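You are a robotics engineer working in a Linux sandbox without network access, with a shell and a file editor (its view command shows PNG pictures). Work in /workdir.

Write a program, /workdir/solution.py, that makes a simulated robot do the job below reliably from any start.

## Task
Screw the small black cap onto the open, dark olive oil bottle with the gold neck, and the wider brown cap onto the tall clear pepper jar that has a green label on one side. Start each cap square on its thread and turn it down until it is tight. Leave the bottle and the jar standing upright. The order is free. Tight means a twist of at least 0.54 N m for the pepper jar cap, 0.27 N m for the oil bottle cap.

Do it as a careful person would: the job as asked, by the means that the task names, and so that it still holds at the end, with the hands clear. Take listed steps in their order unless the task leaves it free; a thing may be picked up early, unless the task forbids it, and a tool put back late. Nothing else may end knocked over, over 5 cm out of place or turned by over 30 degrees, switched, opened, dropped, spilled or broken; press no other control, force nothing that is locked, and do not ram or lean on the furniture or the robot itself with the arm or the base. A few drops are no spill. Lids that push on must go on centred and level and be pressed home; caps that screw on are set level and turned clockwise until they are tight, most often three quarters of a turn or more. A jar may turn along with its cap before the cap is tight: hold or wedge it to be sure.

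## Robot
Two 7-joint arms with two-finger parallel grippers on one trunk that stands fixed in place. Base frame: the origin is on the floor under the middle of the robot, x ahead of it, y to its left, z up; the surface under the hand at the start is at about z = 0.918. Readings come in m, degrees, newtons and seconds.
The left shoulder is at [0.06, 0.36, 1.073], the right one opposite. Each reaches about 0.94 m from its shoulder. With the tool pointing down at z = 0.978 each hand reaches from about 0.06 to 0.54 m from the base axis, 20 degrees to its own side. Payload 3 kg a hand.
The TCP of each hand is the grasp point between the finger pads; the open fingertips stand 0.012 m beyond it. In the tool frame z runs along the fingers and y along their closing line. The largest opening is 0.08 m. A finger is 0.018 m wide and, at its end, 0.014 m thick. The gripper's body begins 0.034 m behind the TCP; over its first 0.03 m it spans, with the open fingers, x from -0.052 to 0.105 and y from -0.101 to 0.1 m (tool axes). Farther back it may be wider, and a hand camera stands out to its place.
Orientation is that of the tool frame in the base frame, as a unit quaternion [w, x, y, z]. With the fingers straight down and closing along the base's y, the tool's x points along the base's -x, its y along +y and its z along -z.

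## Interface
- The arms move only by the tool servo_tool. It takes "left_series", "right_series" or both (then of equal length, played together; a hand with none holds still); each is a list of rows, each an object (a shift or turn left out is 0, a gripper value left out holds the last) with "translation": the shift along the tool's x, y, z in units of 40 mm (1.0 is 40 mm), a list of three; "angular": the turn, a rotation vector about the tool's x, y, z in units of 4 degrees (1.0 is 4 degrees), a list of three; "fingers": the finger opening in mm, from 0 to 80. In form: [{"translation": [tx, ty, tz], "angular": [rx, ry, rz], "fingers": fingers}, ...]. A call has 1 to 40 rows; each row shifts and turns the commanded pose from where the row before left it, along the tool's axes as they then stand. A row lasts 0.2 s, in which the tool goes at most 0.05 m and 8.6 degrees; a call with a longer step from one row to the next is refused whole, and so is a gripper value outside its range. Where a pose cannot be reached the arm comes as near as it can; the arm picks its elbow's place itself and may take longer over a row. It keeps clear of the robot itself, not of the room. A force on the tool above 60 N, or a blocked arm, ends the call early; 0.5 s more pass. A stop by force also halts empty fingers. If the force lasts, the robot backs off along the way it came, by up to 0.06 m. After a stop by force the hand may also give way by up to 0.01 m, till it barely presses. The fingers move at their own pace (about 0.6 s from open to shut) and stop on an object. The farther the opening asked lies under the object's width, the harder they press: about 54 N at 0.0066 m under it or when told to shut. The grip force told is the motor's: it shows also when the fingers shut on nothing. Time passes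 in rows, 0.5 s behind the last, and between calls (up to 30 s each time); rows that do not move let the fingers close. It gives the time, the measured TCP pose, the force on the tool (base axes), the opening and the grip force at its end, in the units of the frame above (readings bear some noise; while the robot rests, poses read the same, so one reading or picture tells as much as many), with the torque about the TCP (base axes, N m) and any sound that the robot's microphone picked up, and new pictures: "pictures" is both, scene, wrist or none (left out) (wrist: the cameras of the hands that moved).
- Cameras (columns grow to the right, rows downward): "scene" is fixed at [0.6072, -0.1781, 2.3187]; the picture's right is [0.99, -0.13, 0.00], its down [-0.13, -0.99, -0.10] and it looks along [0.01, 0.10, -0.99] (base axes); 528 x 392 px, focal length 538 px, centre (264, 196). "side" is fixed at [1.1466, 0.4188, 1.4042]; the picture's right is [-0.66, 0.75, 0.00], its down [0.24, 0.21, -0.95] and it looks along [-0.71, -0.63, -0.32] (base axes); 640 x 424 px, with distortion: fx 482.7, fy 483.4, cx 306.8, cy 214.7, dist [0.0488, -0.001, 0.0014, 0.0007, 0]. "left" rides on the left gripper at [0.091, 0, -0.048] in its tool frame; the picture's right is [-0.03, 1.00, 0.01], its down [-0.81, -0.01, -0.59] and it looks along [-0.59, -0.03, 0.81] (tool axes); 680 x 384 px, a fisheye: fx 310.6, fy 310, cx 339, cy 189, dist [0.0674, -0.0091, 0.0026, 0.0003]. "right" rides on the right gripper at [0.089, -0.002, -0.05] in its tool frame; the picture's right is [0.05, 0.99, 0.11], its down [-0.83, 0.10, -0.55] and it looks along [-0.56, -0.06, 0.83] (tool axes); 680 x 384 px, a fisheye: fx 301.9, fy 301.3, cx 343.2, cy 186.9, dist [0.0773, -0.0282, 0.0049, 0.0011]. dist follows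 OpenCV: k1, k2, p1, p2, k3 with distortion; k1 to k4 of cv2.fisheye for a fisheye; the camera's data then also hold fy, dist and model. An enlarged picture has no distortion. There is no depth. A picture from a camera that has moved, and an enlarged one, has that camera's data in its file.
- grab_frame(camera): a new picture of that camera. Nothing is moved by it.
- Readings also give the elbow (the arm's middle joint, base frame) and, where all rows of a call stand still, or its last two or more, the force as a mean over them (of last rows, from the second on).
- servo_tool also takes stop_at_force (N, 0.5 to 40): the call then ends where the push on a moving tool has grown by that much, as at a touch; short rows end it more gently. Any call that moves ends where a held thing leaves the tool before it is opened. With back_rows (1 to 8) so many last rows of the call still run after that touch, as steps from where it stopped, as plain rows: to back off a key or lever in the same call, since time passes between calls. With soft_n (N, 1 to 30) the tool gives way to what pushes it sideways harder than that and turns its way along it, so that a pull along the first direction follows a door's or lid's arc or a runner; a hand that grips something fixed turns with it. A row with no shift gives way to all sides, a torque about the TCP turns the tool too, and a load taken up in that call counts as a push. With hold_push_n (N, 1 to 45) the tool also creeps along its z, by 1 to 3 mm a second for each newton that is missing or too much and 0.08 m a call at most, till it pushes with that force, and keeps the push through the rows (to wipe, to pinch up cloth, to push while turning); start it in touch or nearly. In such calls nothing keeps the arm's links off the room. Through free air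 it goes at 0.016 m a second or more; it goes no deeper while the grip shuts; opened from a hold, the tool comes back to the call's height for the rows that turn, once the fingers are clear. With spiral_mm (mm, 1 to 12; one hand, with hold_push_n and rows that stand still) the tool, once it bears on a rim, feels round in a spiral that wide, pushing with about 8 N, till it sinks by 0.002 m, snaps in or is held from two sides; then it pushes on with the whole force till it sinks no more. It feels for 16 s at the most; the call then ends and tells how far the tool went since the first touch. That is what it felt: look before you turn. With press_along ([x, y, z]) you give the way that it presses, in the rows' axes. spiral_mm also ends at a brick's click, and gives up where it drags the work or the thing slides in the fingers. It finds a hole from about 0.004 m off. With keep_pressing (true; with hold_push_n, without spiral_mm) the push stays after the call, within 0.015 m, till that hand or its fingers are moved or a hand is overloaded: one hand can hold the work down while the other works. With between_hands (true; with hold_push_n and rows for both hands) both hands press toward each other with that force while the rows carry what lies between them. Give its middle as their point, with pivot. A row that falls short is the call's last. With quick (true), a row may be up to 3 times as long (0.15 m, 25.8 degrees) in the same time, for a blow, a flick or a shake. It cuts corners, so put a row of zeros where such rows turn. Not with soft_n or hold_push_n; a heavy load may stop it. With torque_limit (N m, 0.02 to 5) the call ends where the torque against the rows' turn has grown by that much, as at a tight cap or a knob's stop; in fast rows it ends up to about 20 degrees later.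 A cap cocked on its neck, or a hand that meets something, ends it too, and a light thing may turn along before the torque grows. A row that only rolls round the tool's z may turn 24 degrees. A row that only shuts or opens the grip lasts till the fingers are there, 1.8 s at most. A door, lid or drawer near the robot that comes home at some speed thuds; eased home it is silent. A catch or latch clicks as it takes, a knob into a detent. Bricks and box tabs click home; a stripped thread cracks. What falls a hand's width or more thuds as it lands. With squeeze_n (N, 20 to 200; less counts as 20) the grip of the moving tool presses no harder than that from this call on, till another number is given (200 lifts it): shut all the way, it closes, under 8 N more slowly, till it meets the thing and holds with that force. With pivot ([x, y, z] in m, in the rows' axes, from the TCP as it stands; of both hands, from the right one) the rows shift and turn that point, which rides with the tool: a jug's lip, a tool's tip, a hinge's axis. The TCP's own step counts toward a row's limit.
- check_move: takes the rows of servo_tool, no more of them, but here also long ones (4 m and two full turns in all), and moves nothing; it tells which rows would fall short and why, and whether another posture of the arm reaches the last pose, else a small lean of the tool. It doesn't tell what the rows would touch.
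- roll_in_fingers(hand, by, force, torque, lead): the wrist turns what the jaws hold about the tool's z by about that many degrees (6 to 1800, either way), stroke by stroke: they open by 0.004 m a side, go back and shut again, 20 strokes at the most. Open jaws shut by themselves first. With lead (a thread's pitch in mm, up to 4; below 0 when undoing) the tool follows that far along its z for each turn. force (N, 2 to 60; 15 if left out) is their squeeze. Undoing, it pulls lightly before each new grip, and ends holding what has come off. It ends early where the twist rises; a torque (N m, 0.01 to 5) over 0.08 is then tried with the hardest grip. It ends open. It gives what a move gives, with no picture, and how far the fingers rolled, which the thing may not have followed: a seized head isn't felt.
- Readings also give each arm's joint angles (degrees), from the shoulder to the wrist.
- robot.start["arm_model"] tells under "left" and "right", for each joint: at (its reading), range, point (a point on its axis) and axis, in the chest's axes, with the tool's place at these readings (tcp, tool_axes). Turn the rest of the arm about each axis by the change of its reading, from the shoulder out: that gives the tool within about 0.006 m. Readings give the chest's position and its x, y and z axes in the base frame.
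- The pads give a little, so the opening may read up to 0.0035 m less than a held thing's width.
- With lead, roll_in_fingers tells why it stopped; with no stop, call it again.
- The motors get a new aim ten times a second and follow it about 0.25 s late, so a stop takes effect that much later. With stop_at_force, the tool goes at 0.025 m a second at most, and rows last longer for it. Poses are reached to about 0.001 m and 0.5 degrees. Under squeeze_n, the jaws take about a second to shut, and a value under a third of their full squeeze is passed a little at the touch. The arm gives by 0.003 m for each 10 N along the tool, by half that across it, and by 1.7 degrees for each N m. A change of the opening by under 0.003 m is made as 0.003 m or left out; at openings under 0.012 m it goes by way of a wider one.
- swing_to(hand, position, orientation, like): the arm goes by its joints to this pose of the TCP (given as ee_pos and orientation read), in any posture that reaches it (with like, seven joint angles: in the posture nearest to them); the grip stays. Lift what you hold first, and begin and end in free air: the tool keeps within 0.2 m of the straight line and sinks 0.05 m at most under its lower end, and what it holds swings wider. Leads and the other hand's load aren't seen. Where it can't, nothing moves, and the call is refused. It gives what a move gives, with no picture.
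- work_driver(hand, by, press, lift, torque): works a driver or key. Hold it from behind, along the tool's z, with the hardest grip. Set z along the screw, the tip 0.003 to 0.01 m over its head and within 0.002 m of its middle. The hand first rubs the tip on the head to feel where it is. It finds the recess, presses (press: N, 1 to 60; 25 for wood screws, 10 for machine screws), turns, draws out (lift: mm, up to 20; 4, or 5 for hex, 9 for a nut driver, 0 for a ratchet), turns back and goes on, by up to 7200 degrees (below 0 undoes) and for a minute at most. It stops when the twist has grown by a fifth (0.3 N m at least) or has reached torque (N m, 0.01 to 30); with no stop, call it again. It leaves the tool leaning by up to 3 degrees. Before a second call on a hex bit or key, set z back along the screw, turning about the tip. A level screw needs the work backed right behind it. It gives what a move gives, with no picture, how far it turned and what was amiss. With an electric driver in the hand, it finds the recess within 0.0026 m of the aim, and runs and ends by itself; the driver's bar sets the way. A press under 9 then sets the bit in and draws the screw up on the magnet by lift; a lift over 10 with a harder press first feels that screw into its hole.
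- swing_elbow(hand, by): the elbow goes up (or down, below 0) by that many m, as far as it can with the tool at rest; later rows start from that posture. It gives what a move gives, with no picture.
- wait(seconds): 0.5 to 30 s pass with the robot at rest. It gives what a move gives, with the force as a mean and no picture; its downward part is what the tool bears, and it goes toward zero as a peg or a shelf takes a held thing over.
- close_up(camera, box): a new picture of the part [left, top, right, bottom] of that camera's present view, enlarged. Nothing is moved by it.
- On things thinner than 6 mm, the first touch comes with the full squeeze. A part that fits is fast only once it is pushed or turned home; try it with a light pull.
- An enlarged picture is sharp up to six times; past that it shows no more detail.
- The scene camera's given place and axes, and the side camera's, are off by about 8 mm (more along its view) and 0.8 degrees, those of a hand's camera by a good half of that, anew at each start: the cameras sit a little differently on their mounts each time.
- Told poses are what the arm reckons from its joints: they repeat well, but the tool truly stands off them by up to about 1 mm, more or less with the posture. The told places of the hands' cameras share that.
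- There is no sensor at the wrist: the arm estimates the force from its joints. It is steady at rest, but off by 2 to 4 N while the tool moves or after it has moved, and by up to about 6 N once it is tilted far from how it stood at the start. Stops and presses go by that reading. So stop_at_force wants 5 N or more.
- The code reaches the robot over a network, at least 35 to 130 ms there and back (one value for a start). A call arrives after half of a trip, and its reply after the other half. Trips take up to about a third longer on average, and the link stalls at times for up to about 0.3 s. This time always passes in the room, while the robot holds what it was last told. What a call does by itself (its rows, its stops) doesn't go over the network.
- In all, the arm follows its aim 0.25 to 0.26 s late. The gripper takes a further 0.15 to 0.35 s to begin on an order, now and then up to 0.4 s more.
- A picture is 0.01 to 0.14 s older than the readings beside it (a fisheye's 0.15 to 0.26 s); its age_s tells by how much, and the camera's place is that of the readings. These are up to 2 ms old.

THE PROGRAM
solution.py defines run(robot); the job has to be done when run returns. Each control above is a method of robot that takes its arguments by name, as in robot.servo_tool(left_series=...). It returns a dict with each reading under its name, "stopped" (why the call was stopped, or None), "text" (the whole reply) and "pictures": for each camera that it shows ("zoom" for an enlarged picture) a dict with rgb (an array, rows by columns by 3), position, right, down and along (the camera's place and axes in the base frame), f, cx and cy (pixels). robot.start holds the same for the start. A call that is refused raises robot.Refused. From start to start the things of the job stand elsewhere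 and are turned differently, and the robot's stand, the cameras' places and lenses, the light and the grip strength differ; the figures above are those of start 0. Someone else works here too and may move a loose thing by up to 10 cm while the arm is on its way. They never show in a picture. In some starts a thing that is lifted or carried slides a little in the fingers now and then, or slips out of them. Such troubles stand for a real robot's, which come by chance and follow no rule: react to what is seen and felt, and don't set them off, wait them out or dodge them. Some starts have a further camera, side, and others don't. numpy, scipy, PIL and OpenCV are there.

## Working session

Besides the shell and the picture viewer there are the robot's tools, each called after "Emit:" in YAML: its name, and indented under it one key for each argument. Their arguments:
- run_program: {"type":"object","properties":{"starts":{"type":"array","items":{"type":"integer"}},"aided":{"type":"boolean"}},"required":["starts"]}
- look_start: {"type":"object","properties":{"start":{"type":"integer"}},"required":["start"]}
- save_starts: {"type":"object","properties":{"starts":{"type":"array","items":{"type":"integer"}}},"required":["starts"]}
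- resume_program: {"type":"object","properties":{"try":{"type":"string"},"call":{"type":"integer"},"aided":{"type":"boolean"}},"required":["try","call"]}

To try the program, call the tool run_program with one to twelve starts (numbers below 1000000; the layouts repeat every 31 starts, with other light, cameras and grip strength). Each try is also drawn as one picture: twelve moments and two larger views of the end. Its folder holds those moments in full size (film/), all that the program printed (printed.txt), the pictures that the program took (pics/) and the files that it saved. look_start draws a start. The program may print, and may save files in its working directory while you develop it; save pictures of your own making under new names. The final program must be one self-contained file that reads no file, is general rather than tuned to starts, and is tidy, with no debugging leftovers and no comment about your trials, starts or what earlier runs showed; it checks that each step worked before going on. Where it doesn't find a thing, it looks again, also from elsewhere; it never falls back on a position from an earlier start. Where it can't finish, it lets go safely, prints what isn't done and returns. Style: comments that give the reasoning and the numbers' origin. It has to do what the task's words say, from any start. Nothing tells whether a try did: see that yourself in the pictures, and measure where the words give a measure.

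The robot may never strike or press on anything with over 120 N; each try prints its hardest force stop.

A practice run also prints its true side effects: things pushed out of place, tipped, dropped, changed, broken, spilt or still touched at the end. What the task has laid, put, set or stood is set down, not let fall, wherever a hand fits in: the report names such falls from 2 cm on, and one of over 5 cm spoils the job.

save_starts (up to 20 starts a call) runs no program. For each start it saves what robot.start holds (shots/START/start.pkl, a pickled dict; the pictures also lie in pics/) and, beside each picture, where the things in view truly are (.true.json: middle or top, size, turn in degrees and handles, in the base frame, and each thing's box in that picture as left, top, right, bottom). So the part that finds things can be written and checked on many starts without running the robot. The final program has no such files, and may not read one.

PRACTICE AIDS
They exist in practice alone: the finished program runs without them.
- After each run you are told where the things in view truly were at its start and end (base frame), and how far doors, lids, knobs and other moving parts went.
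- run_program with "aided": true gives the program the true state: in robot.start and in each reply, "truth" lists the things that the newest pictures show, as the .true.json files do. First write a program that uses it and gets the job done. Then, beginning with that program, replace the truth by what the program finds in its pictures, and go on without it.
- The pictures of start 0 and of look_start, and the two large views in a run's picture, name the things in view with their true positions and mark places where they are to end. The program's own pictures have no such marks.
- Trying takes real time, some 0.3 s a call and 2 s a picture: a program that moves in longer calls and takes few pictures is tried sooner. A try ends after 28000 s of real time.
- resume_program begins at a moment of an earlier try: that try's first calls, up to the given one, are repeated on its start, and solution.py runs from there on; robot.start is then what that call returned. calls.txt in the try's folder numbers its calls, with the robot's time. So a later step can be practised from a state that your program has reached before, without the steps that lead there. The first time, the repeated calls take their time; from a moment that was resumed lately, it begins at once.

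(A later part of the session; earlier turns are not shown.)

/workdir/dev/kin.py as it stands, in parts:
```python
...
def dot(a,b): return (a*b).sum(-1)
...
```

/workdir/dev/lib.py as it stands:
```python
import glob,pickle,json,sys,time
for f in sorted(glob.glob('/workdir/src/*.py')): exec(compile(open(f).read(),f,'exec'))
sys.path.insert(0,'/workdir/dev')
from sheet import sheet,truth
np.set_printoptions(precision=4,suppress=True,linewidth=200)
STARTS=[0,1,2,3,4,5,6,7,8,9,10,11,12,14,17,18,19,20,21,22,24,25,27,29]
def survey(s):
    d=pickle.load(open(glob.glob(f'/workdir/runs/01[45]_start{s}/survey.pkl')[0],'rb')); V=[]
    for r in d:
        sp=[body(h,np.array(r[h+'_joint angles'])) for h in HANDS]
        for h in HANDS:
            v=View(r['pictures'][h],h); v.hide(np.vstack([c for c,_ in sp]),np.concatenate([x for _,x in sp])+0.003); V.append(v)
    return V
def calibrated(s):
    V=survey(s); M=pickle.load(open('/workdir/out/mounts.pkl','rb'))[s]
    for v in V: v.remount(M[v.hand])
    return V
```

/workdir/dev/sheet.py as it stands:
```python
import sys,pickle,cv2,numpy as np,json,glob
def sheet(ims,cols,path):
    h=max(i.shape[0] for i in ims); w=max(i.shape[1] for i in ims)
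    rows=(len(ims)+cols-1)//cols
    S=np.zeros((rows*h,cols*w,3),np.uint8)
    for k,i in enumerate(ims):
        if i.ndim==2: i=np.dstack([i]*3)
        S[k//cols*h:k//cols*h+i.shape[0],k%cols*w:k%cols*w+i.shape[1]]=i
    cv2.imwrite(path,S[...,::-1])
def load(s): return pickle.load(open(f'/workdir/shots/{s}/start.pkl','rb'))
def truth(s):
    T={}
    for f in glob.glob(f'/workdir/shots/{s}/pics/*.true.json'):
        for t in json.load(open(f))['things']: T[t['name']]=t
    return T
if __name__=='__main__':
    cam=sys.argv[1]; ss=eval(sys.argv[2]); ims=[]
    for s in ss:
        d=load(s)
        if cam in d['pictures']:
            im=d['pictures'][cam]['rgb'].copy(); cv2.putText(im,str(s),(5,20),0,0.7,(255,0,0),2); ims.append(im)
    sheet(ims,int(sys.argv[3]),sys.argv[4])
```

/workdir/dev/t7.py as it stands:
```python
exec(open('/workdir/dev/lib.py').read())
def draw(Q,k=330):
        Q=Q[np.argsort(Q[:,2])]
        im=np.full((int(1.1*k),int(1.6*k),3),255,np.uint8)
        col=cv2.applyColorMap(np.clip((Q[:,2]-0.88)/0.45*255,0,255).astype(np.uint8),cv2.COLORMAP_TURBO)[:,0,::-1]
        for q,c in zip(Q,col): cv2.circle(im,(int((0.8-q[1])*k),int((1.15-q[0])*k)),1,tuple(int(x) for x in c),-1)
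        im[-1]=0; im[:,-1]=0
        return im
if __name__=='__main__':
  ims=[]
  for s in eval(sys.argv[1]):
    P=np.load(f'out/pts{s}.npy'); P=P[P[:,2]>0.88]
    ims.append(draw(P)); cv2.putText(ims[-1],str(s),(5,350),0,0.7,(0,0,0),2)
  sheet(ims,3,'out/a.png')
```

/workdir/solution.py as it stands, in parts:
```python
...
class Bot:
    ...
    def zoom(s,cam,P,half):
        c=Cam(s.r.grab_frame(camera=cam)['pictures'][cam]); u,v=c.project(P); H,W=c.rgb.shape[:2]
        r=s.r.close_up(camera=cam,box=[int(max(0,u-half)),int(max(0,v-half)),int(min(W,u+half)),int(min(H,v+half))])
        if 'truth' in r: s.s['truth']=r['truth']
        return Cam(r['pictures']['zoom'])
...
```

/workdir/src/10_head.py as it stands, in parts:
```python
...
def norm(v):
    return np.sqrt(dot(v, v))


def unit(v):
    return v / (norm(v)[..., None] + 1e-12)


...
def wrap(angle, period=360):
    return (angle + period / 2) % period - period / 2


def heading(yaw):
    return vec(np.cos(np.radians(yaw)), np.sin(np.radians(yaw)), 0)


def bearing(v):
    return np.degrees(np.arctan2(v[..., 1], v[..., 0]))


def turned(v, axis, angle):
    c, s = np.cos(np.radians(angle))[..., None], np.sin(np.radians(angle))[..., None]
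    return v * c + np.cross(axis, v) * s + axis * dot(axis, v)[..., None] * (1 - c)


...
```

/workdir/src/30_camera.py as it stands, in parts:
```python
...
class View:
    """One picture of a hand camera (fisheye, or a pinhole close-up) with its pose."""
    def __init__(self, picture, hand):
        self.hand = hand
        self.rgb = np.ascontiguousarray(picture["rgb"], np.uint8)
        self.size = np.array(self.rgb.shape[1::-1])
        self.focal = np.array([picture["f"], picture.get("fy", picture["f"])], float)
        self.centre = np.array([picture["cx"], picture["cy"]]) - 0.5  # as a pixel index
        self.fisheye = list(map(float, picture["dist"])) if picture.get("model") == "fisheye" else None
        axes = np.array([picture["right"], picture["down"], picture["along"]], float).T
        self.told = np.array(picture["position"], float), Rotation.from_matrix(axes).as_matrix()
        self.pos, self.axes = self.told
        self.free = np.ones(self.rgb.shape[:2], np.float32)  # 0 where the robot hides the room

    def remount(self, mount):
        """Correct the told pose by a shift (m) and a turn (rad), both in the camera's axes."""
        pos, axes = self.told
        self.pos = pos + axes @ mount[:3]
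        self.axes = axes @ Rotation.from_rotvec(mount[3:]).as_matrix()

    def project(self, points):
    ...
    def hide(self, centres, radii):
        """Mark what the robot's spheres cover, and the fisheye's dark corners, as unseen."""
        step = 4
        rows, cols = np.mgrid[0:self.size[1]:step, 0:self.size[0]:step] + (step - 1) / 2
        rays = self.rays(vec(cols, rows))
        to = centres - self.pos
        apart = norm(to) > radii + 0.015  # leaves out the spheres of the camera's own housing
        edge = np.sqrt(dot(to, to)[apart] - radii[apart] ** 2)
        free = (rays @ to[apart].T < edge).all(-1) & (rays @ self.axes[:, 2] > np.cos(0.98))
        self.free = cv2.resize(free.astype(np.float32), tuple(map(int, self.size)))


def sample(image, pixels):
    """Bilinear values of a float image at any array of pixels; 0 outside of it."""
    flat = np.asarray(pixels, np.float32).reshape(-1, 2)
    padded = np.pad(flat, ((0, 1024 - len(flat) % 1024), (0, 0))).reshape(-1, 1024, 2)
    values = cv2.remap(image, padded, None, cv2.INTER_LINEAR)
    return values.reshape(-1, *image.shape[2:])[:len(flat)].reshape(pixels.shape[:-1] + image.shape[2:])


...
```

View /workdir/out/a.png

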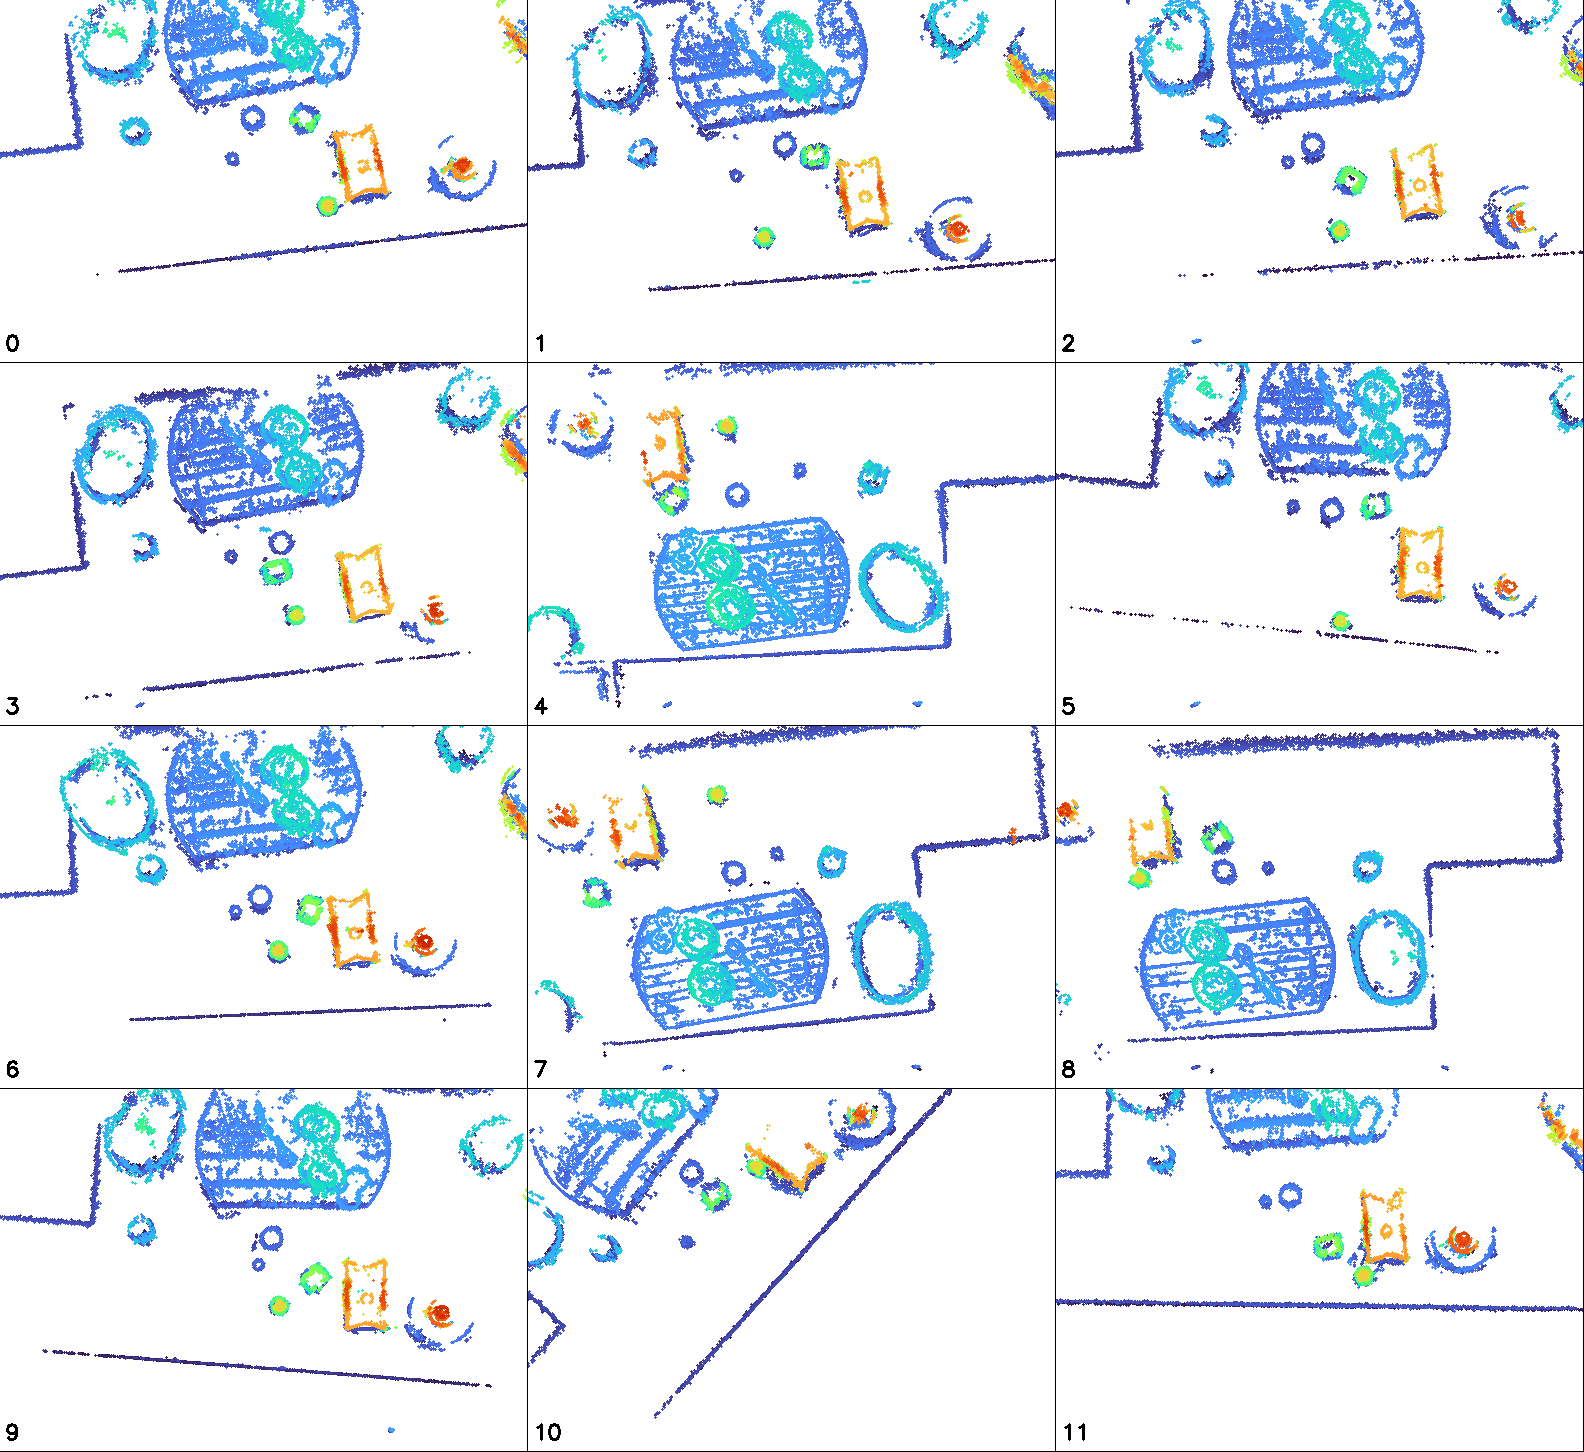

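```bash
cd /workdir && python dev/t7.py "STARTS[12:]"
```

```text
(no output)
```

View /workdir/out/a.png

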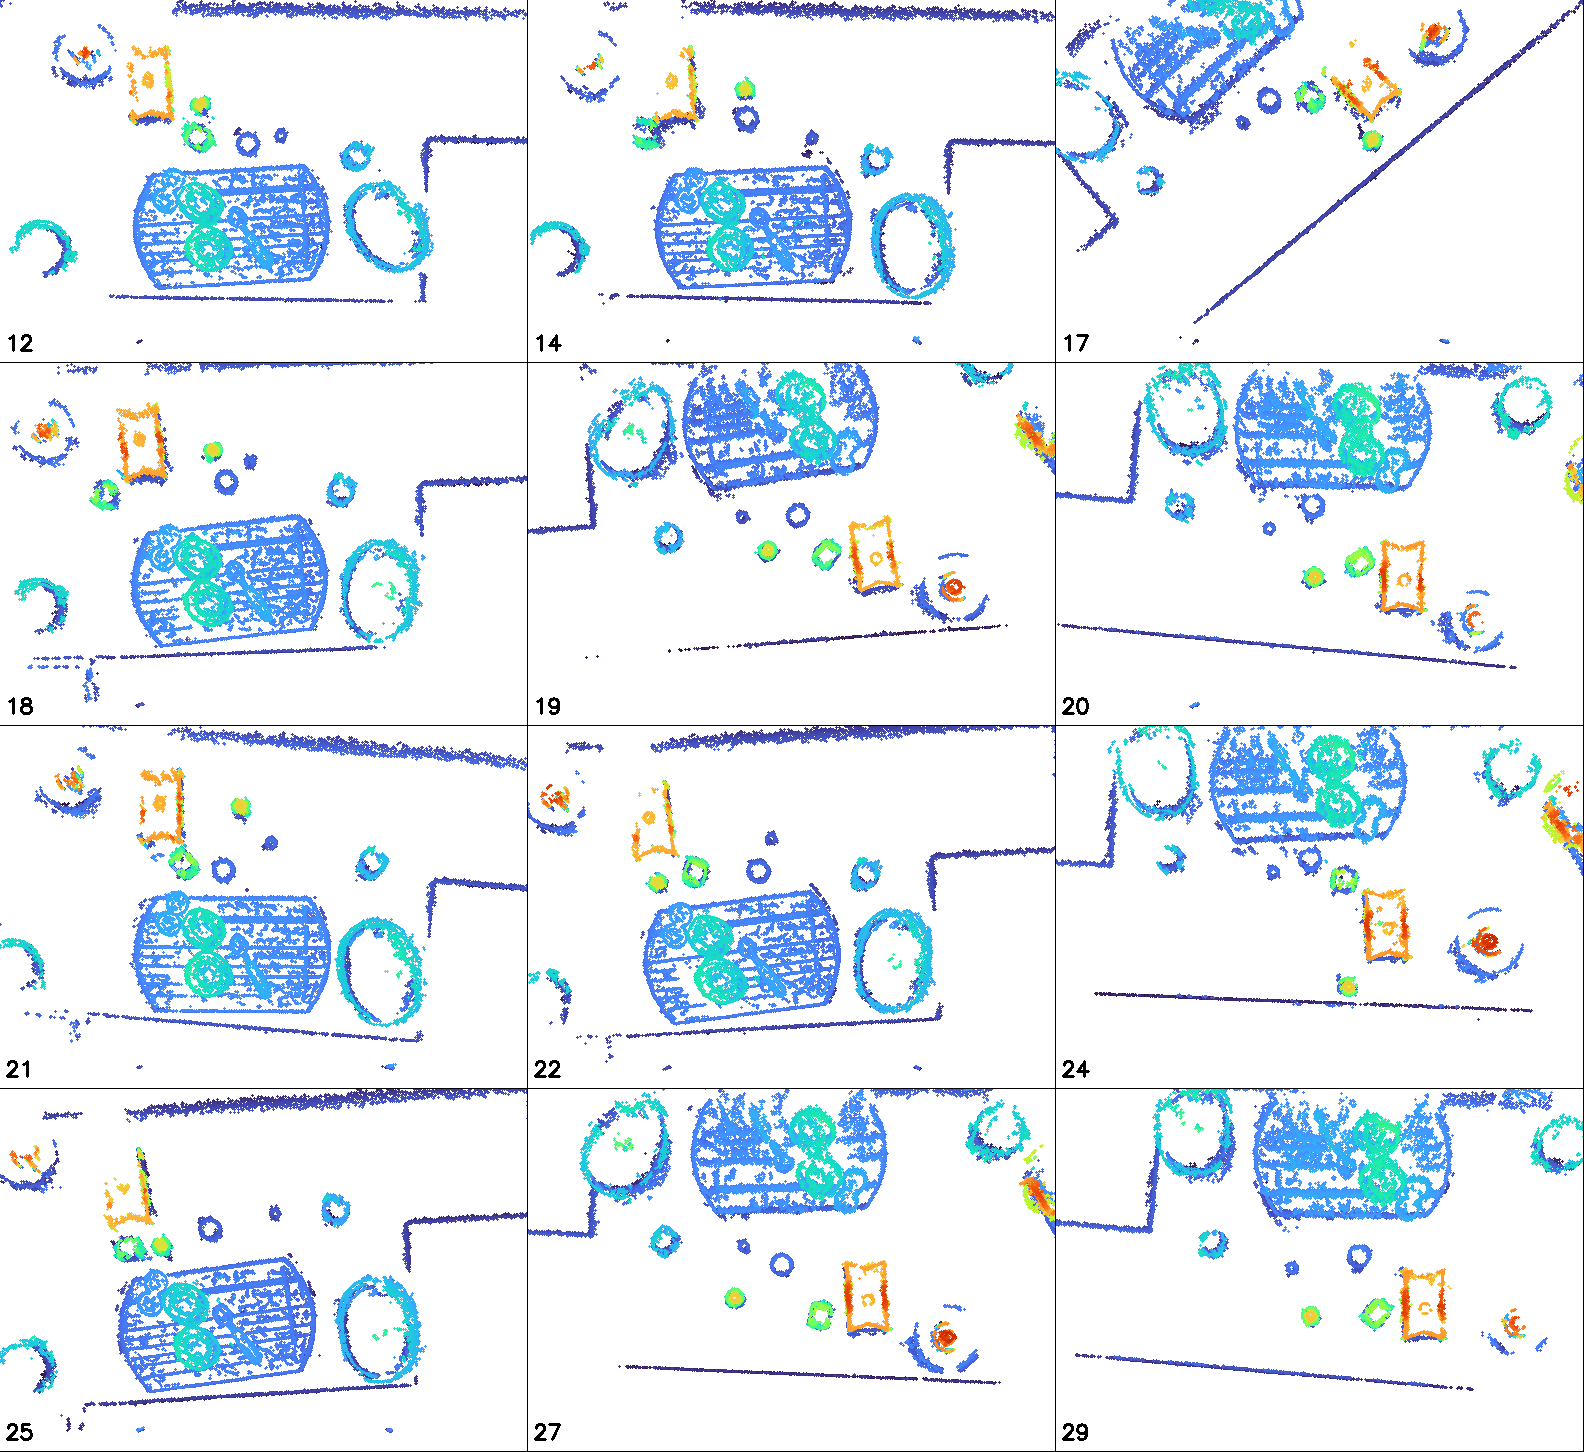

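```bash
cd /workdir && cat > dev/t8.py <<'E'
exec(open('/workdir/dev/lib.py').read())
M=pickle.load(open('out/mounts.pkl','rb'))[2]
def load(f,hand):
    p=json.load(open(f+'.json')); p['rgb']=cv2.imread(f+'.png')[...,::-1]; v=View(p,hand); v.remount(M[hand]); return v
fs=sorted(glob.glob('runs/00[57]_start2/pics/*zoom.json'))
ims=[]
for f in fs:
    v=load(f[:-5],'left'); print(f,v.pos)
    ims.append(cv2.resize(v.rgb,(260,260),interpolation=cv2.INTER_AREA))
sheet(ims,6,'out/a.png')
E
python dev/t8.py; grep -n "zoom" runs/005_start2/solution.py runs/007_start2/solution.py | cut -c1-200
```

```text
runs/005_start2/pics/005_zoom.json [0.6212 0.1792 1.0275]
runs/005_start2/pics/015_zoom.json [ 0.4002 -0.1359  1.2106]
runs/005_start2/pics/019_zoom.json [0.7257 0.5946 1.4673]
runs/005_start2/pics/031_zoom.json [0.7257 0.5946 1.4673]
runs/007_start2/pics/051_zoom.json [ 0.3648 -0.1435  0.9892]
runs/007_start2/pics/078_zoom.json [0.7257 0.5946 1.4673]
runs/005_start2/solution.py:63:    def zoom(s,cam,P,half):
runs/005_start2/solution.py:67:        return Cam(r['pictures']['zoom'])
runs/005_start2/solution.py:76:    b.move(h,[0.659,0.097,Z+0.08],fingers=55); b.zoom(h,[0.659,0.097,Z+.01],120)
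runs/005_start2/solution.py:83:    b.zoom(h,[0.452,-0.061,1.151],120); tr(b)
runs/005_start2/solution.py:85:    b.zoom('side',[0.452,-0.061,1.151],35); tr(b)
runs/005_start2/solution.py:89:    b.zoom('side',[0.452,-0.061,1.151],35); tr(b)
runs/007_start2/solution.py:63:    def zoom(s,cam,P,half):
runs/007_start2/solution.py:67:        return Cam(r['pictures']['zoom'])
runs/007_start2/solution.py:129:    b.zoom(g,P,120)
runs/007_start2/solution.py:139:    b.zoom('side',[0.452,-0.061,1.151],105); tr(b)
```

View /workdir/out/a.png

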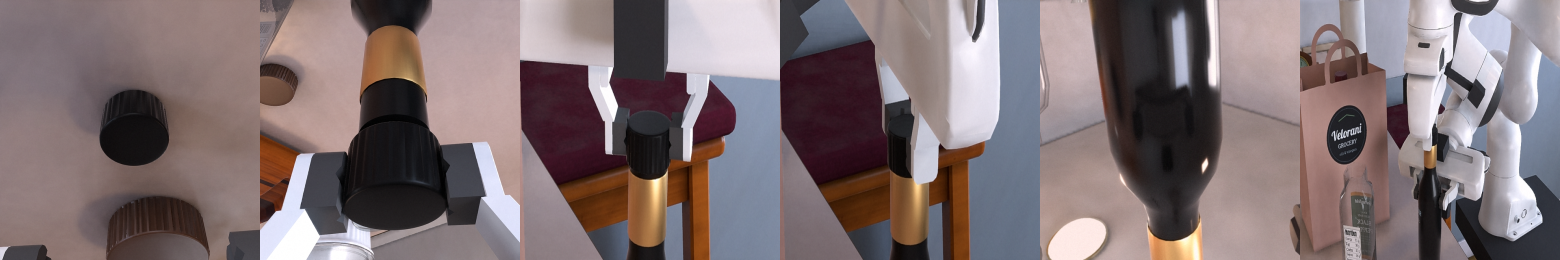

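```bash
cd /workdir && cat > src/35_things.py <<'E'
# ---------------------------------------------------------------------------------------------
# The four things.  Their measures were taken with the hand cameras and the jaws.  An outline is
# an array of edge pieces, each with four vectors: its place, its direction, the way to its
# inside, and the mix of red, green and blue that is higher inside than outside.
# ---------------------------------------------------------------------------------------------

DARK, WHITE, GOLD, GREEN = np.array([(-1, -1, -1), (1, 1, 1), (3, 1, -3), (-4, 2.5, -1)]) / 3


def pieces(place, direction, inward, tint):
    return np.stack(np.broadcast_arrays(place, direction, inward, tint), -2).reshape(-1, 4, 3)


def line(start, end, inward, tint, count):
    start, end = np.array(start, float), np.array(end, float)
    return pieces(start + (end - start) * (np.arange(count)[:, None] + 0.5) / count,
                  unit(end - start), inward, tint)


def ring(eye, radius, height, inward, tint, rim=True, count=24):
    """A level circle with its inside above (1) or below (-1).  A rim is an outline where just one
    of its two faces is turned to the eye; a painted line shows on the near side."""
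    out = heading(np.arange(count) * 360 / count + bearing(eye))
    place = radius * out + height * UP
    facing = dot(unit((eye - place) * (1, 1, 0)), out)
    shows = facing * ((eye[2] - height) * inward > 0 or not rim or -1) > 0.1
    return pieces(place, np.cross(UP, out), inward * UP - rim * out, tint)[shows]


def flanks(eye, low, high, tint, count):
    """The two lines along which the eye grazes the cone between two (radius, height) pairs."""
    slope = (high[0] - low[0]) / (high[1] - low[1])
    graze = (low[0] + slope * (eye[2] - low[1])) / norm(eye[:2])
    if abs(graze) > 0.8:
        return np.zeros((0, 4, 3))
    outs = heading(bearing(eye) + np.degrees(np.arccos(graze)) * np.array([1, -1]))
    return np.vstack([line(low[0] * out + low[1] * UP, high[0] * out + high[1] * UP, -out, tint, count)
                      for out in outs])


class Thing:
    """Something that stands upright; pos is the middle of its foot."""
    yaws = [0.0]  # those that a search has to try

    def __init__(self, name, radius, height):
        self.name, self.radius, self.height = name, radius, height
        self.pos, self.yaw = None, 0.0

    def in_view(self, view, pos, yaw):
        """The outline in the room, as `view` would see it with the thing at that place."""
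        spin = Rotation.from_euler("z", yaw, degrees=True).as_matrix()
        outline = self.outline((view.pos - pos) @ spin)
        place, direction, inward = np.moveaxis(outline[:, :3] @ spin.T, 1, 0)
        across = unit(np.cross(place + pos - view.pos, direction))
        return place + pos, direction, across * np.sign(dot(across, inward))[:, None], outline[:, 3]

    def search(self, views, seeds):
        """The best few places near the seeds, by the contrast across the outline there."""
        shifts = vec(*np.mgrid[-3:4, -3:4].reshape(2, -1), 0) * 0.005
        tried = []
        for seed, yaw in itertools.product(seeds, self.yaws):
            score = 0
            for view in views:
                place, _, across, tint = self.in_view(view, seed, yaw)
                inner, outer = (sample(view.soft, view.project(place + side * across + shifts[:, None]))
                                for side in (0.004, -0.004))
                contrast = dot(np.log((inner[..., :3] + 30) / (outer[..., :3] + 30)), tint)
                score = score + (np.tanh(contrast / 0.2) * inner[..., 3] * outer[..., 3]).mean(1)
            tried.append((score.max(), seed + shifts[score.argmax()], yaw))
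        return [entry[1:] for entry in sorted(tried, key=lambda entry: -entry[0])[:4]]

    def edges(self, view, pos, yaw, span):
        """Outline points, rays to the strongest fitting edge within `span` of each, and the
        outline's direction; also the size of a pixel there, and how many points are in sight."""
        place, direction, across, tint = self.in_view(view, pos, yaw)
        pixel = norm(place - view.pos) / view.focal[0]
        steps = np.linspace(-1, 1, 41)
        reach = np.maximum(span, 3 * pixel)[:, None]
        probes = place[:, None] + (steps * reach)[..., None] * across[:, None]
        half = (np.maximum(0.7 * pixel[:, None], reach / 20) * across)[:, None]
        inner, outer = (sum(sample(view.soft, view.project(probes + side * half + along * direction[:, None]))
                            for along in (-0.0005, 0, 0.0005)) / 3 for side in (1, -1))
        seen = np.minimum(inner, outer)[..., 3].min(1) > 0.5
        rise = dot((inner - outer)[..., :3], tint[:, None])
        top = (rise * (1 - 0.5 * steps ** 2))[:, 1:-1].argmax(1) + 1
        before, peak, after = (rise[np.arange(len(top)), top + k] for k in (-1, 0, 1))
        found = seen & (peak > 2.5) & (abs(steps[top]) < 0.9)  # 2.5 grey levels are above the grain
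        offset = steps[top] + 0.05 * np.clip((after - before) / (2 * abs(2 * peak - before - after) + 1e-6), -2, 2)
        rays = unit(place + offset[:, None] * reach * across - view.pos)
        return place[found], rays[found], direction[found], pixel[found], seen.sum()

    def fit(self, views, pos, yaw, z_spread):
        """Move the outline onto the pictures' edges: place, yaw and the share of it that fits."""
        z = pos[2]
        for span in (0.006, 0.004, 0.002, 0.0015):
            found = [self.edges(view, pos, yaw, span) for view in views]
            place, rays, direction, pixel = (np.concatenate(part) for part in list(zip(*found))[:4])
            if len(place) < 8:
                return pos, yaw, 0.0
            eyes = np.repeat([view.pos for view in views], [len(f[0]) for f in found], axis=0)
            normal = unit(np.cross(rays, direction)) / np.hypot(0.5 * pixel, span / 6)[:, None]

            def misses(change):
                moved = turned(place - pos, UP, change[3]) + pos + change[:3]
                return dot(moved - eyes, normal)

            def costs(change):
                miss = misses(change)  # Cauchy's loss, so that foreign edges hardly pull
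                return np.r_[np.sign(miss) * np.sqrt(np.log1p(miss ** 2)),
                             change / (0.01, 0.01, 0.01, 15), (pos[2] + change[2] - z) / z_spread]

            change = least_squares(costs, np.zeros(4), x_scale=(1e-3, 1e-3, 1e-3, 1)).x
            share = (abs(misses(change)) < 2).sum() / (sum(f[4] for f in found) + 5)
            pos, yaw = pos + change[:3], yaw + change[3]
        return pos, yaw, share

    def locate(self, views, seeds, z_spread):
        fits = [self.fit(views, pos, yaw, z_spread) for pos, yaw in self.search(views, seeds)]
        return max(fits, key=lambda fit: fit[2])


class Cap(Thing):
    def outline(self, eye):
        r, h = self.radius, self.height
        return np.vstack([ring(eye, r, 0, 1, DARK), ring(eye, r, h, -1, DARK),
                          flanks(eye, (r, 0), (r, h), DARK, 4)])


class Bottle(Thing):
    def outline(self, eye):
        return np.vstack([
            ring(eye, 0.026, 0.001, 1, DARK, count=16),
            flanks(eye, (0.026, 0.005), (0.026, 0.15), DARK, 8),
            ring(eye, 0.0143, 0.1875, 1, GOLD, rim=False),
            flanks(eye, (0.0143, 0.1875), (0.0143, 0.224), GOLD, 5),
            ring(eye, 0.0143, 0.224, -1, GOLD, rim=False),
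            flanks(eye, (0.0138, 0.224), (0.0138, 0.243), DARK, 4),
            ring(eye, 0.0138, 0.243, -1, DARK, count=16)])


class Jar(Thing):
    yaws = np.arange(0.0, 360, 12)

    def outline(self, eye):
        """The glass hardly shows, so this is the green label with its orange stripes, which bends
        a little round the corners, and the white one opposite."""
        x = np.array([1.0, 0, 0])
        parts = []
        for side in (1, -1):
            parts += [line((side * 0.0255, -0.033, 0.032), (side * 0.0255, -0.033, 0.132), -side * x, GREEN, 8),
                      line((side * 0.018, 0.0365, 0.03), (side * 0.018, 0.0365, 0.127), -side * x, WHITE, 8)]
        for half, y, height, inward, tint in ((0.018, -0.035, 0.030, 1, GREEN), (0.018, -0.035, 0.1345, -1, GREEN),
                                              (0.016, 0.0365, 0.028, 1, WHITE), (0.016, 0.0365, 0.129, -1, WHITE)):
            parts.append(line((-half, y, height), (half, y, height), inward * UP, tint, 6))
        return np.vstack(parts)


def seeds_for(thing, points, counter):
    """Places round which the room's edge points, at the thing's heights, form a ring of its size."""
    heights = points[:, 2] - counter
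    tree = cKDTree(points[abs(heights - 0.6 * thing.height) < 0.4 * thing.height + 0.02, :2])
    grid = np.mgrid[0.2:1.1:0.005, -0.8:0.8:0.005].reshape(2, -1).T
    core, wall, halo = (tree.query_ball_point(grid, r, return_length=True)
                        for r in (0.5 * thing.radius, thing.radius + 0.005, thing.radius + 0.02))
    score = (wall - core) / (halo + 0.1 * wall.max())
    seeds = []
    for _ in range(5):
        seeds.append(np.r_[grid[score.argmax()], counter])
        score[norm(grid - seeds[-1][:2]) < 0.03] = 0
    return seeds


E
python - <<'E'
s=open('/workdir/src/30_camera.py').read()
s=s.replace('''        self.free = np.ones(self.rgb.shape[:2], np.float32)  # 0 where the robot hides the room
''','''        # The picture without its grain; the fourth channel is 0 where the robot hides the room.
        self.soft = cv2.GaussianBlur(np.float32(np.dstack([self.rgb, np.ones(self.rgb.shape[:2])])), (0, 0), 0.7)
        self.free = self.soft[..., 3]
''')
s=s.replace("        self.free = cv2.resize(","        self.free[:] = cv2.resize(")
open('/workdir/src/30_camera.py','w').write(s)
E
cat > dev/t9.py <<'E'
exec(open('/workdir/dev/lib.py').read())
R={}
for s in eval(sys.argv[1]):
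    V=calibrated(s); P=np.load(f'out/pts{s}.npy'); T=truth(s); t=time.time()
    for r in pickle.load(open(glob.glob(f'/workdir/runs/01[45]_start{s}/survey.pkl')[0],'rb')):
        for x in r.get('truth',[]): T[x['name']]=x
    z0=T['olive oil bottle']['foot_top_z'][0]
    txt=f'{s:2d} '
    R[s]=[]
    for th in (Bottle('olive oil bottle',.026,.243),Jar('pepper jar',.042,.197),Cap('oil bottle cap',.0152,.019),Cap('pepper jar cap',.03075,.024)):
        pos,yaw,share=th.locate(V,seeds_for(th,P,0.915),0.01)
        R[s].append((pos,yaw))
        if th.name in T:
            e=(pos-np.r_[T[th.name]['centre'][:2],z0])*1000; txt+='| %5.1f %5.1f %5.1f '%tuple(e)+('yaw %5.1f '%wrap(yaw-T[th.name]['yaw']) if isinstance(th,Jar) else '')
        else: txt+='| %5.3f %5.3f %5.1f '%(pos[0],pos[1],(pos[2]-z0)*1000)
        txt+='s%.2f '%share
    print(txt,'%.1f'%(time.time()-t),flush=True)
    pickle.dump(R[s],open(f'out/things{s}.pkl','wb'))
E
export OMP_NUM_THREADS=1 OPENBLAS_NUM_THREADS=1
python dev/t9.py "STARTS[:12]" > out/1.txt & python dev/t9.py "STARTS[12:]" > out/2.txt; wait; cat out/1.txt out/2.txt
```

```text
 0 |  -0.5   1.3   2.0 s0.73 | -245.3 -81.8   6.2 yaw  87.3 s0.26 |  -0.5   0.9  -2.4 s0.99 | 0.792 0.034  -2.3 s0.95  5.8
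 1 |  -1.1  -0.6   4.5 s0.70 |  -0.3   0.6   4.0 yaw   2.1 s0.62 |  -0.2   0.1   0.5 s0.95 | 0.710 0.021   1.5 s0.80  5.6
 2 |  -0.2   0.5   2.7 s0.72 |   0.4   0.8   0.0 yaw   0.6 s0.55 | 0.659 0.097  -2.1 s0.96 | 0.710 0.022  -2.1 s0.90  5.5
 3 |  -0.1   0.8   1.8 s0.69 |   0.0   0.1   0.0 yaw   0.4 s0.63 |  -0.4  -0.1  -2.2 s0.92 | 0.605 -0.052  -2.5 s0.76  5.8
 4 | -226.6 176.9  -3.5 s0.25 |  -0.7  -4.9 -20.4 yaw  55.5 s0.39 | 0.824 -0.025  -2.4 s0.99 | 0.751 0.165  -2.6 s0.99  5.7
 5 |   0.5  -0.9   2.3 s0.71 |  -2.0  -0.1   0.9 yaw   4.1 s0.46 | 0.714 0.081  -2.1 s0.98 | 0.703 -0.037  -1.8 s0.86  5.6
 6 |  -1.2   0.3   2.5 s0.70 |  -1.0   0.1  -0.8 yaw  -0.2 s0.67 |  -1.2  -0.4  -2.1 s0.89 | 0.632 0.011  -2.1 s0.81  5.8
 7 | -210.2 195.0   6.4 s0.21 |   0.7   2.2   1.0 yaw   1.1 s0.58 | 0.761 0.046  -0.5 s0.99 | 0.705 0.176  -0.4 s0.99  5.7
 8 |  -2.0   1.0   5.8 s0.80 |  -1.4   1.5   3.8 yaw   2.1 s0.56 | 0.718 0.156   0.3 s0.99 | 0.708 0.290   0.5 s0.99  5.8
 9 |  -1.0   0.6   2.7 s0.71 |  -0.3  -0.1   0.3 yaw   0.5 s0.62 |  -0.9   0.2  -1.7 s0.88 |  -0.5   0.6  -1.7 s0.87  5.5
10 | 143.1 -378.4   6.6 s0.25 |   0.6  -0.2   1.0 yaw   0.9 s0.53 | 0.686 0.320  -0.2 s0.99 | 0.895 0.305  -0.3 s0.87  5.4
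11 |  -0.1   0.3   4.3 s0.74 |   1.1   0.3   3.0 yaw   1.4 s0.63 | 0.809 0.165   0.5 s0.93 | 0.826 0.090   0.3 s0.86  5.3
12 | -44.8 191.9  -2.9 s0.23 |  -0.0   1.2   2.5 yaw  -0.6 s0.71 | 0.739 -0.051   0.5 s0.99 | 0.713 0.049   0.4 s0.99  5.9
14 | -93.0 228.1   4.6 s0.22 |   0.4  -1.3   0.0 yaw   1.7 s0.68 | 0.731 -0.061  -0.1 s0.99 | 0.791 0.136  -0.2 s0.99  5.7
17 |   0.3   0.1   4.5 s0.77 |   0.2   0.4   0.9 yaw  -2.1 s0.55 | 0.777 0.234  -0.4 s0.99 | 0.845 0.153  -0.4 s0.99  5.7
18 | -70.6 245.3   3.0 s0.20 |   0.2   0.2  -1.6 yaw   2.0 s0.53 | 0.849 0.041  -0.4 s0.99 | 0.790 0.114  -0.6 s0.99  5.6
19 |  -0.7  -0.8   3.3 s0.73 |  -0.6   0.2   0.5 yaw  -0.4 s0.60 |  -0.3  -0.3  -1.6 s0.88 | 0.688 -0.018  -1.6 s0.73  5.7
20 |  -0.1   0.8   4.0 s0.70 |   1.6  -0.1   1.7 yaw   1.2 s0.55 |  -0.0   0.7  -0.8 s0.93 | 0.717 0.021  -0.7 s0.83  5.8
21 |  -0.3  -1.3   6.8 s0.81 |   0.6  -0.9   3.5 yaw  -1.7 s0.79 | 0.796 -0.022   1.6 s0.99 | 0.712 0.121   1.3 s0.97  6.0
22 |  -0.9   0.7   3.9 s0.79 |   0.2   1.3   1.4 yaw   2.2 s0.80 | 0.809 0.063  -1.9 s0.99 | 0.710 0.101  -1.9 s0.99  5.8
24 |  -1.6  -0.3   3.2 s0.73 |  -1.6  -0.2  -0.1 yaw   1.3 s0.45 | 0.706 0.140  -1.3 s0.87 | 0.745 0.030  -0.7 s0.74  5.6
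25 |  -0.7  -0.7   4.2 s0.76 |  -1.3  -0.5   2.4 yaw  -2.5 s0.53 | 0.773 -0.034   0.0 s0.99 | 0.725 0.162  -0.1 s0.99  5.6
27 |  -0.6   0.9   4.2 s0.74 |  -0.2   1.0   0.8 yaw  -0.9 s0.52 | 0.673 0.146  -0.4 s0.84 | 0.617 0.030  -0.7 s0.80  5.8
29 |   2.2   0.6   6.9 s0.65 |   2.2   0.8   3.2 yaw  -0.2 s0.61 | 0.608 0.084   1.6 s0.94 |   2.4   0.5   2.0 s0.82  5.5
```

```bash
cd /workdir && cat > dev/t10.py <<'E'
exec(open('/workdir/dev/lib.py').read())
def seeds_for(thing, points, counter, N=12):
    heights = points[:, 2] - counter
    grid = np.mgrid[0.2:1.1:0.005, -0.8:0.8:0.005].reshape(2, -1).T
    def count(low, high, radius):
        return cKDTree(points[(low < heights) & (heights < high), :2]).query_ball_point(grid, radius, return_length=True)
    low, top = 0.6 * thing.height - 0.02, thing.height + 0.015
    own = count(low, top, thing.radius + 0.005)
    score = own / (count(low, top, thing.radius + 0.02) + 3*count(top+0.01, 1, thing.radius*0.8) + 60)
    seeds = []
    for _ in range(N):
        seeds.append(np.r_[grid[score.argmax()], counter])
        score[norm(grid - seeds[-1][:2]) < 0.025] = 0
    return seeds
for s in STARTS:
    P=np.load(f'out/pts{s}.npy'); T=truth(s); R=pickle.load(open(f'out/things{s}.pkl','rb'))
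    txt=f'{s:2d} '
    for k,th in enumerate((Bottle('olive oil bottle',.026,.243),Jar('pepper jar',.042,.197),Cap('oil bottle cap',.0152,.019),Cap('pepper jar cap',.03075,.024))):
        c=np.array(T[th.name]['centre'][:2]) if k<2 else R[k][0][:2]
        d=abs(np.array(seeds_for(th,P,0.915))[:,:2]-c).max(1)
        txt+='| rank %2d d %3.0f '%((np.argmax(d<0.016) if (d<0.016).any() else -1),d.min()*1000)
    print(txt)
E
python dev/t10.py
```

```text
 0 | rank  0 d   2 | rank  0 d   7 | rank  0 d   3 | rank  0 d   2 
 1 | rank  0 d   5 | rank  0 d   1 | rank  0 d   2 | rank  0 d   1 
 2 | rank  0 d   2 | rank  0 d   2 | rank  0 d   2 | rank  0 d   2 
 3 | rank  0 d   1 | rank  0 d   1 | rank  0 d   1 | rank  0 d   3 
 4 | rank  0 d   5 | rank  0 d   2 | rank  0 d   1 | rank  0 d   1 
 5 | rank  0 d   4 | rank  0 d   9 | rank  0 d   1 | rank  0 d   3 
 6 | rank  0 d   1 | rank  0 d   3 | rank  0 d   2 | rank  0 d   3 
 7 | rank  0 d   4 | rank  0 d   4 | rank  0 d   4 | rank  0 d   1 
 8 | rank  0 d   8 | rank  0 d   2 | rank  0 d   2 | rank  0 d   3 
 9 | rank  0 d   4 | rank  0 d   1 | rank  0 d   2 | rank  0 d   3 
10 | rank  3 d   9 | rank  0 d   6 | rank  0 d   5 | rank  3 d   0 
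11 | rank  0 d   2 | rank  0 d   3 | rank  0 d   1 | rank  0 d   1 
12 | rank  0 d   5 | rank  0 d   2 | rank  0 d   1 | rank  0 d   3 
14 | rank  0 d   3 | rank  1 d   5 | rank  0 d   1 | rank  0 d   1 
17 | rank  0 d   5 | rank  0 d   7 | rank  0 d   4 | rank  0 d   2 
18 | rank  0 d   7 | rank  0 d   2 | rank  0 d   1 | rank  0 d   1 
19 | rank  0 d   4 | rank  0 d   1 | rank  0 d   2 | rank  0 d   2 
20 | rank  0 d   2 | rank  0 d   5 | rank  0 d   3 | rank  0 d   2 
21 | rank  0 d   8 | rank  0 d   3 | rank  0 d   2 | rank  0 d   2 
22 | rank  0 d   1 | rank  0 d   2 | rank  0 d   3 | rank  0 d   1 
24 | rank  0 d   2 | rank  0 d   6 | rank  0 d   5 | rank  0 d   0 
25 | rank  0 d   3 | rank  0 d   4 | rank  0 d   3 | rank  0 d   3 
27 | rank  0 d   3 | rank  0 d   4 | rank  0 d   3 | rank  0 d   3 
29 | rank  0 d   2 | rank  0 d   4 | rank  0 d   3 | rank  0 d   2 
```

```bash
cd /workdir && python - <<'E'
s=open('/workdir/src/35_things.py').read()
s=s[:s.index('def seeds_for')]+'''def seeds_for(thing, points, counter):
    """Places where the room's edge points cluster like the thing's upper part, with none above."""
    heights = points[:, 2] - counter
    grid = np.mgrid[0.2:1.1:0.005, -0.8:0.8:0.005].reshape(2, -1).T

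    def count(low, high, radius):
        layer = points[(low < heights) & (heights < high), :2]
        return cKDTree(layer).query_ball_point(grid, radius, return_length=True)

    low, top = 0.6 * thing.height - 0.02, thing.height + 0.015
    score = count(low, top, thing.radius + 0.005) / (
        count(low, top, thing.radius + 0.02) + 3 * count(top + 0.01, 1, 0.8 * thing.radius) + 60)
    seeds = []
    for _ in range(8):
        seeds.append(np.r_[grid[score.argmax()], counter])
        score[norm(grid - seeds[-1][:2]) < 0.025] = 0
    return seeds


'''
open('/workdir/src/35_things.py','w').write(s)
E
cat > dev/t8.py <<'E'
exec(open('/workdir/dev/lib.py').read())
M=pickle.load(open('out/mounts.pkl','rb'))[2]
def load(f,hand):
    p=json.load(open(f+'.json')); p['rgb']=cv2.imread(f+'.png')[...,::-1]; v=View(p,hand); v.remount(M[hand]); return v
V=[load('runs/008_start2/pics/016_zoom','left'),load('runs/005_start2/pics/015_zoom','left'),load('runs/007_start2/pics/051_zoom','right')]
V+=[load(f[:-5],'left') for f in sorted(glob.glob('runs/008_start2/pics/*left.json'))[1:4]]
c=np.array([.452,-.061,.908]); ims=[]
for v in V:
    zz,xx=np.mgrid[0.26:0.10:-0.00025,-0.033:0.033:0.00025]
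    side=heading(bearing(v.pos-c)+90)
    P=c+xx[...,None]*side+zz[...,None]*UP
    im=sample(v.rgb.astype(np.float32),v.project(P)).astype(np.uint8).copy()
    for z in np.arange(0.1,0.26,0.01): y=int((0.26-z)/0.00025+.5); cv2.line(im,(0,y),(70,y),(255,255,0),1); cv2.putText(im,'%d'%(z*1000+.5),(2,y-2),0,0.35,(255,255,0))
    for x in (-0.026,-0.014,0.014,0.026): cv2.line(im,(int((x+0.033)/0.00025+.5),0),(int((x+0.033)/0.00025+.5),640),(0,255,255),1)
    ims.append(im)
sheet(ims,6,'out/a.png')
E
python dev/t8.py
```

```text
(no output)
```

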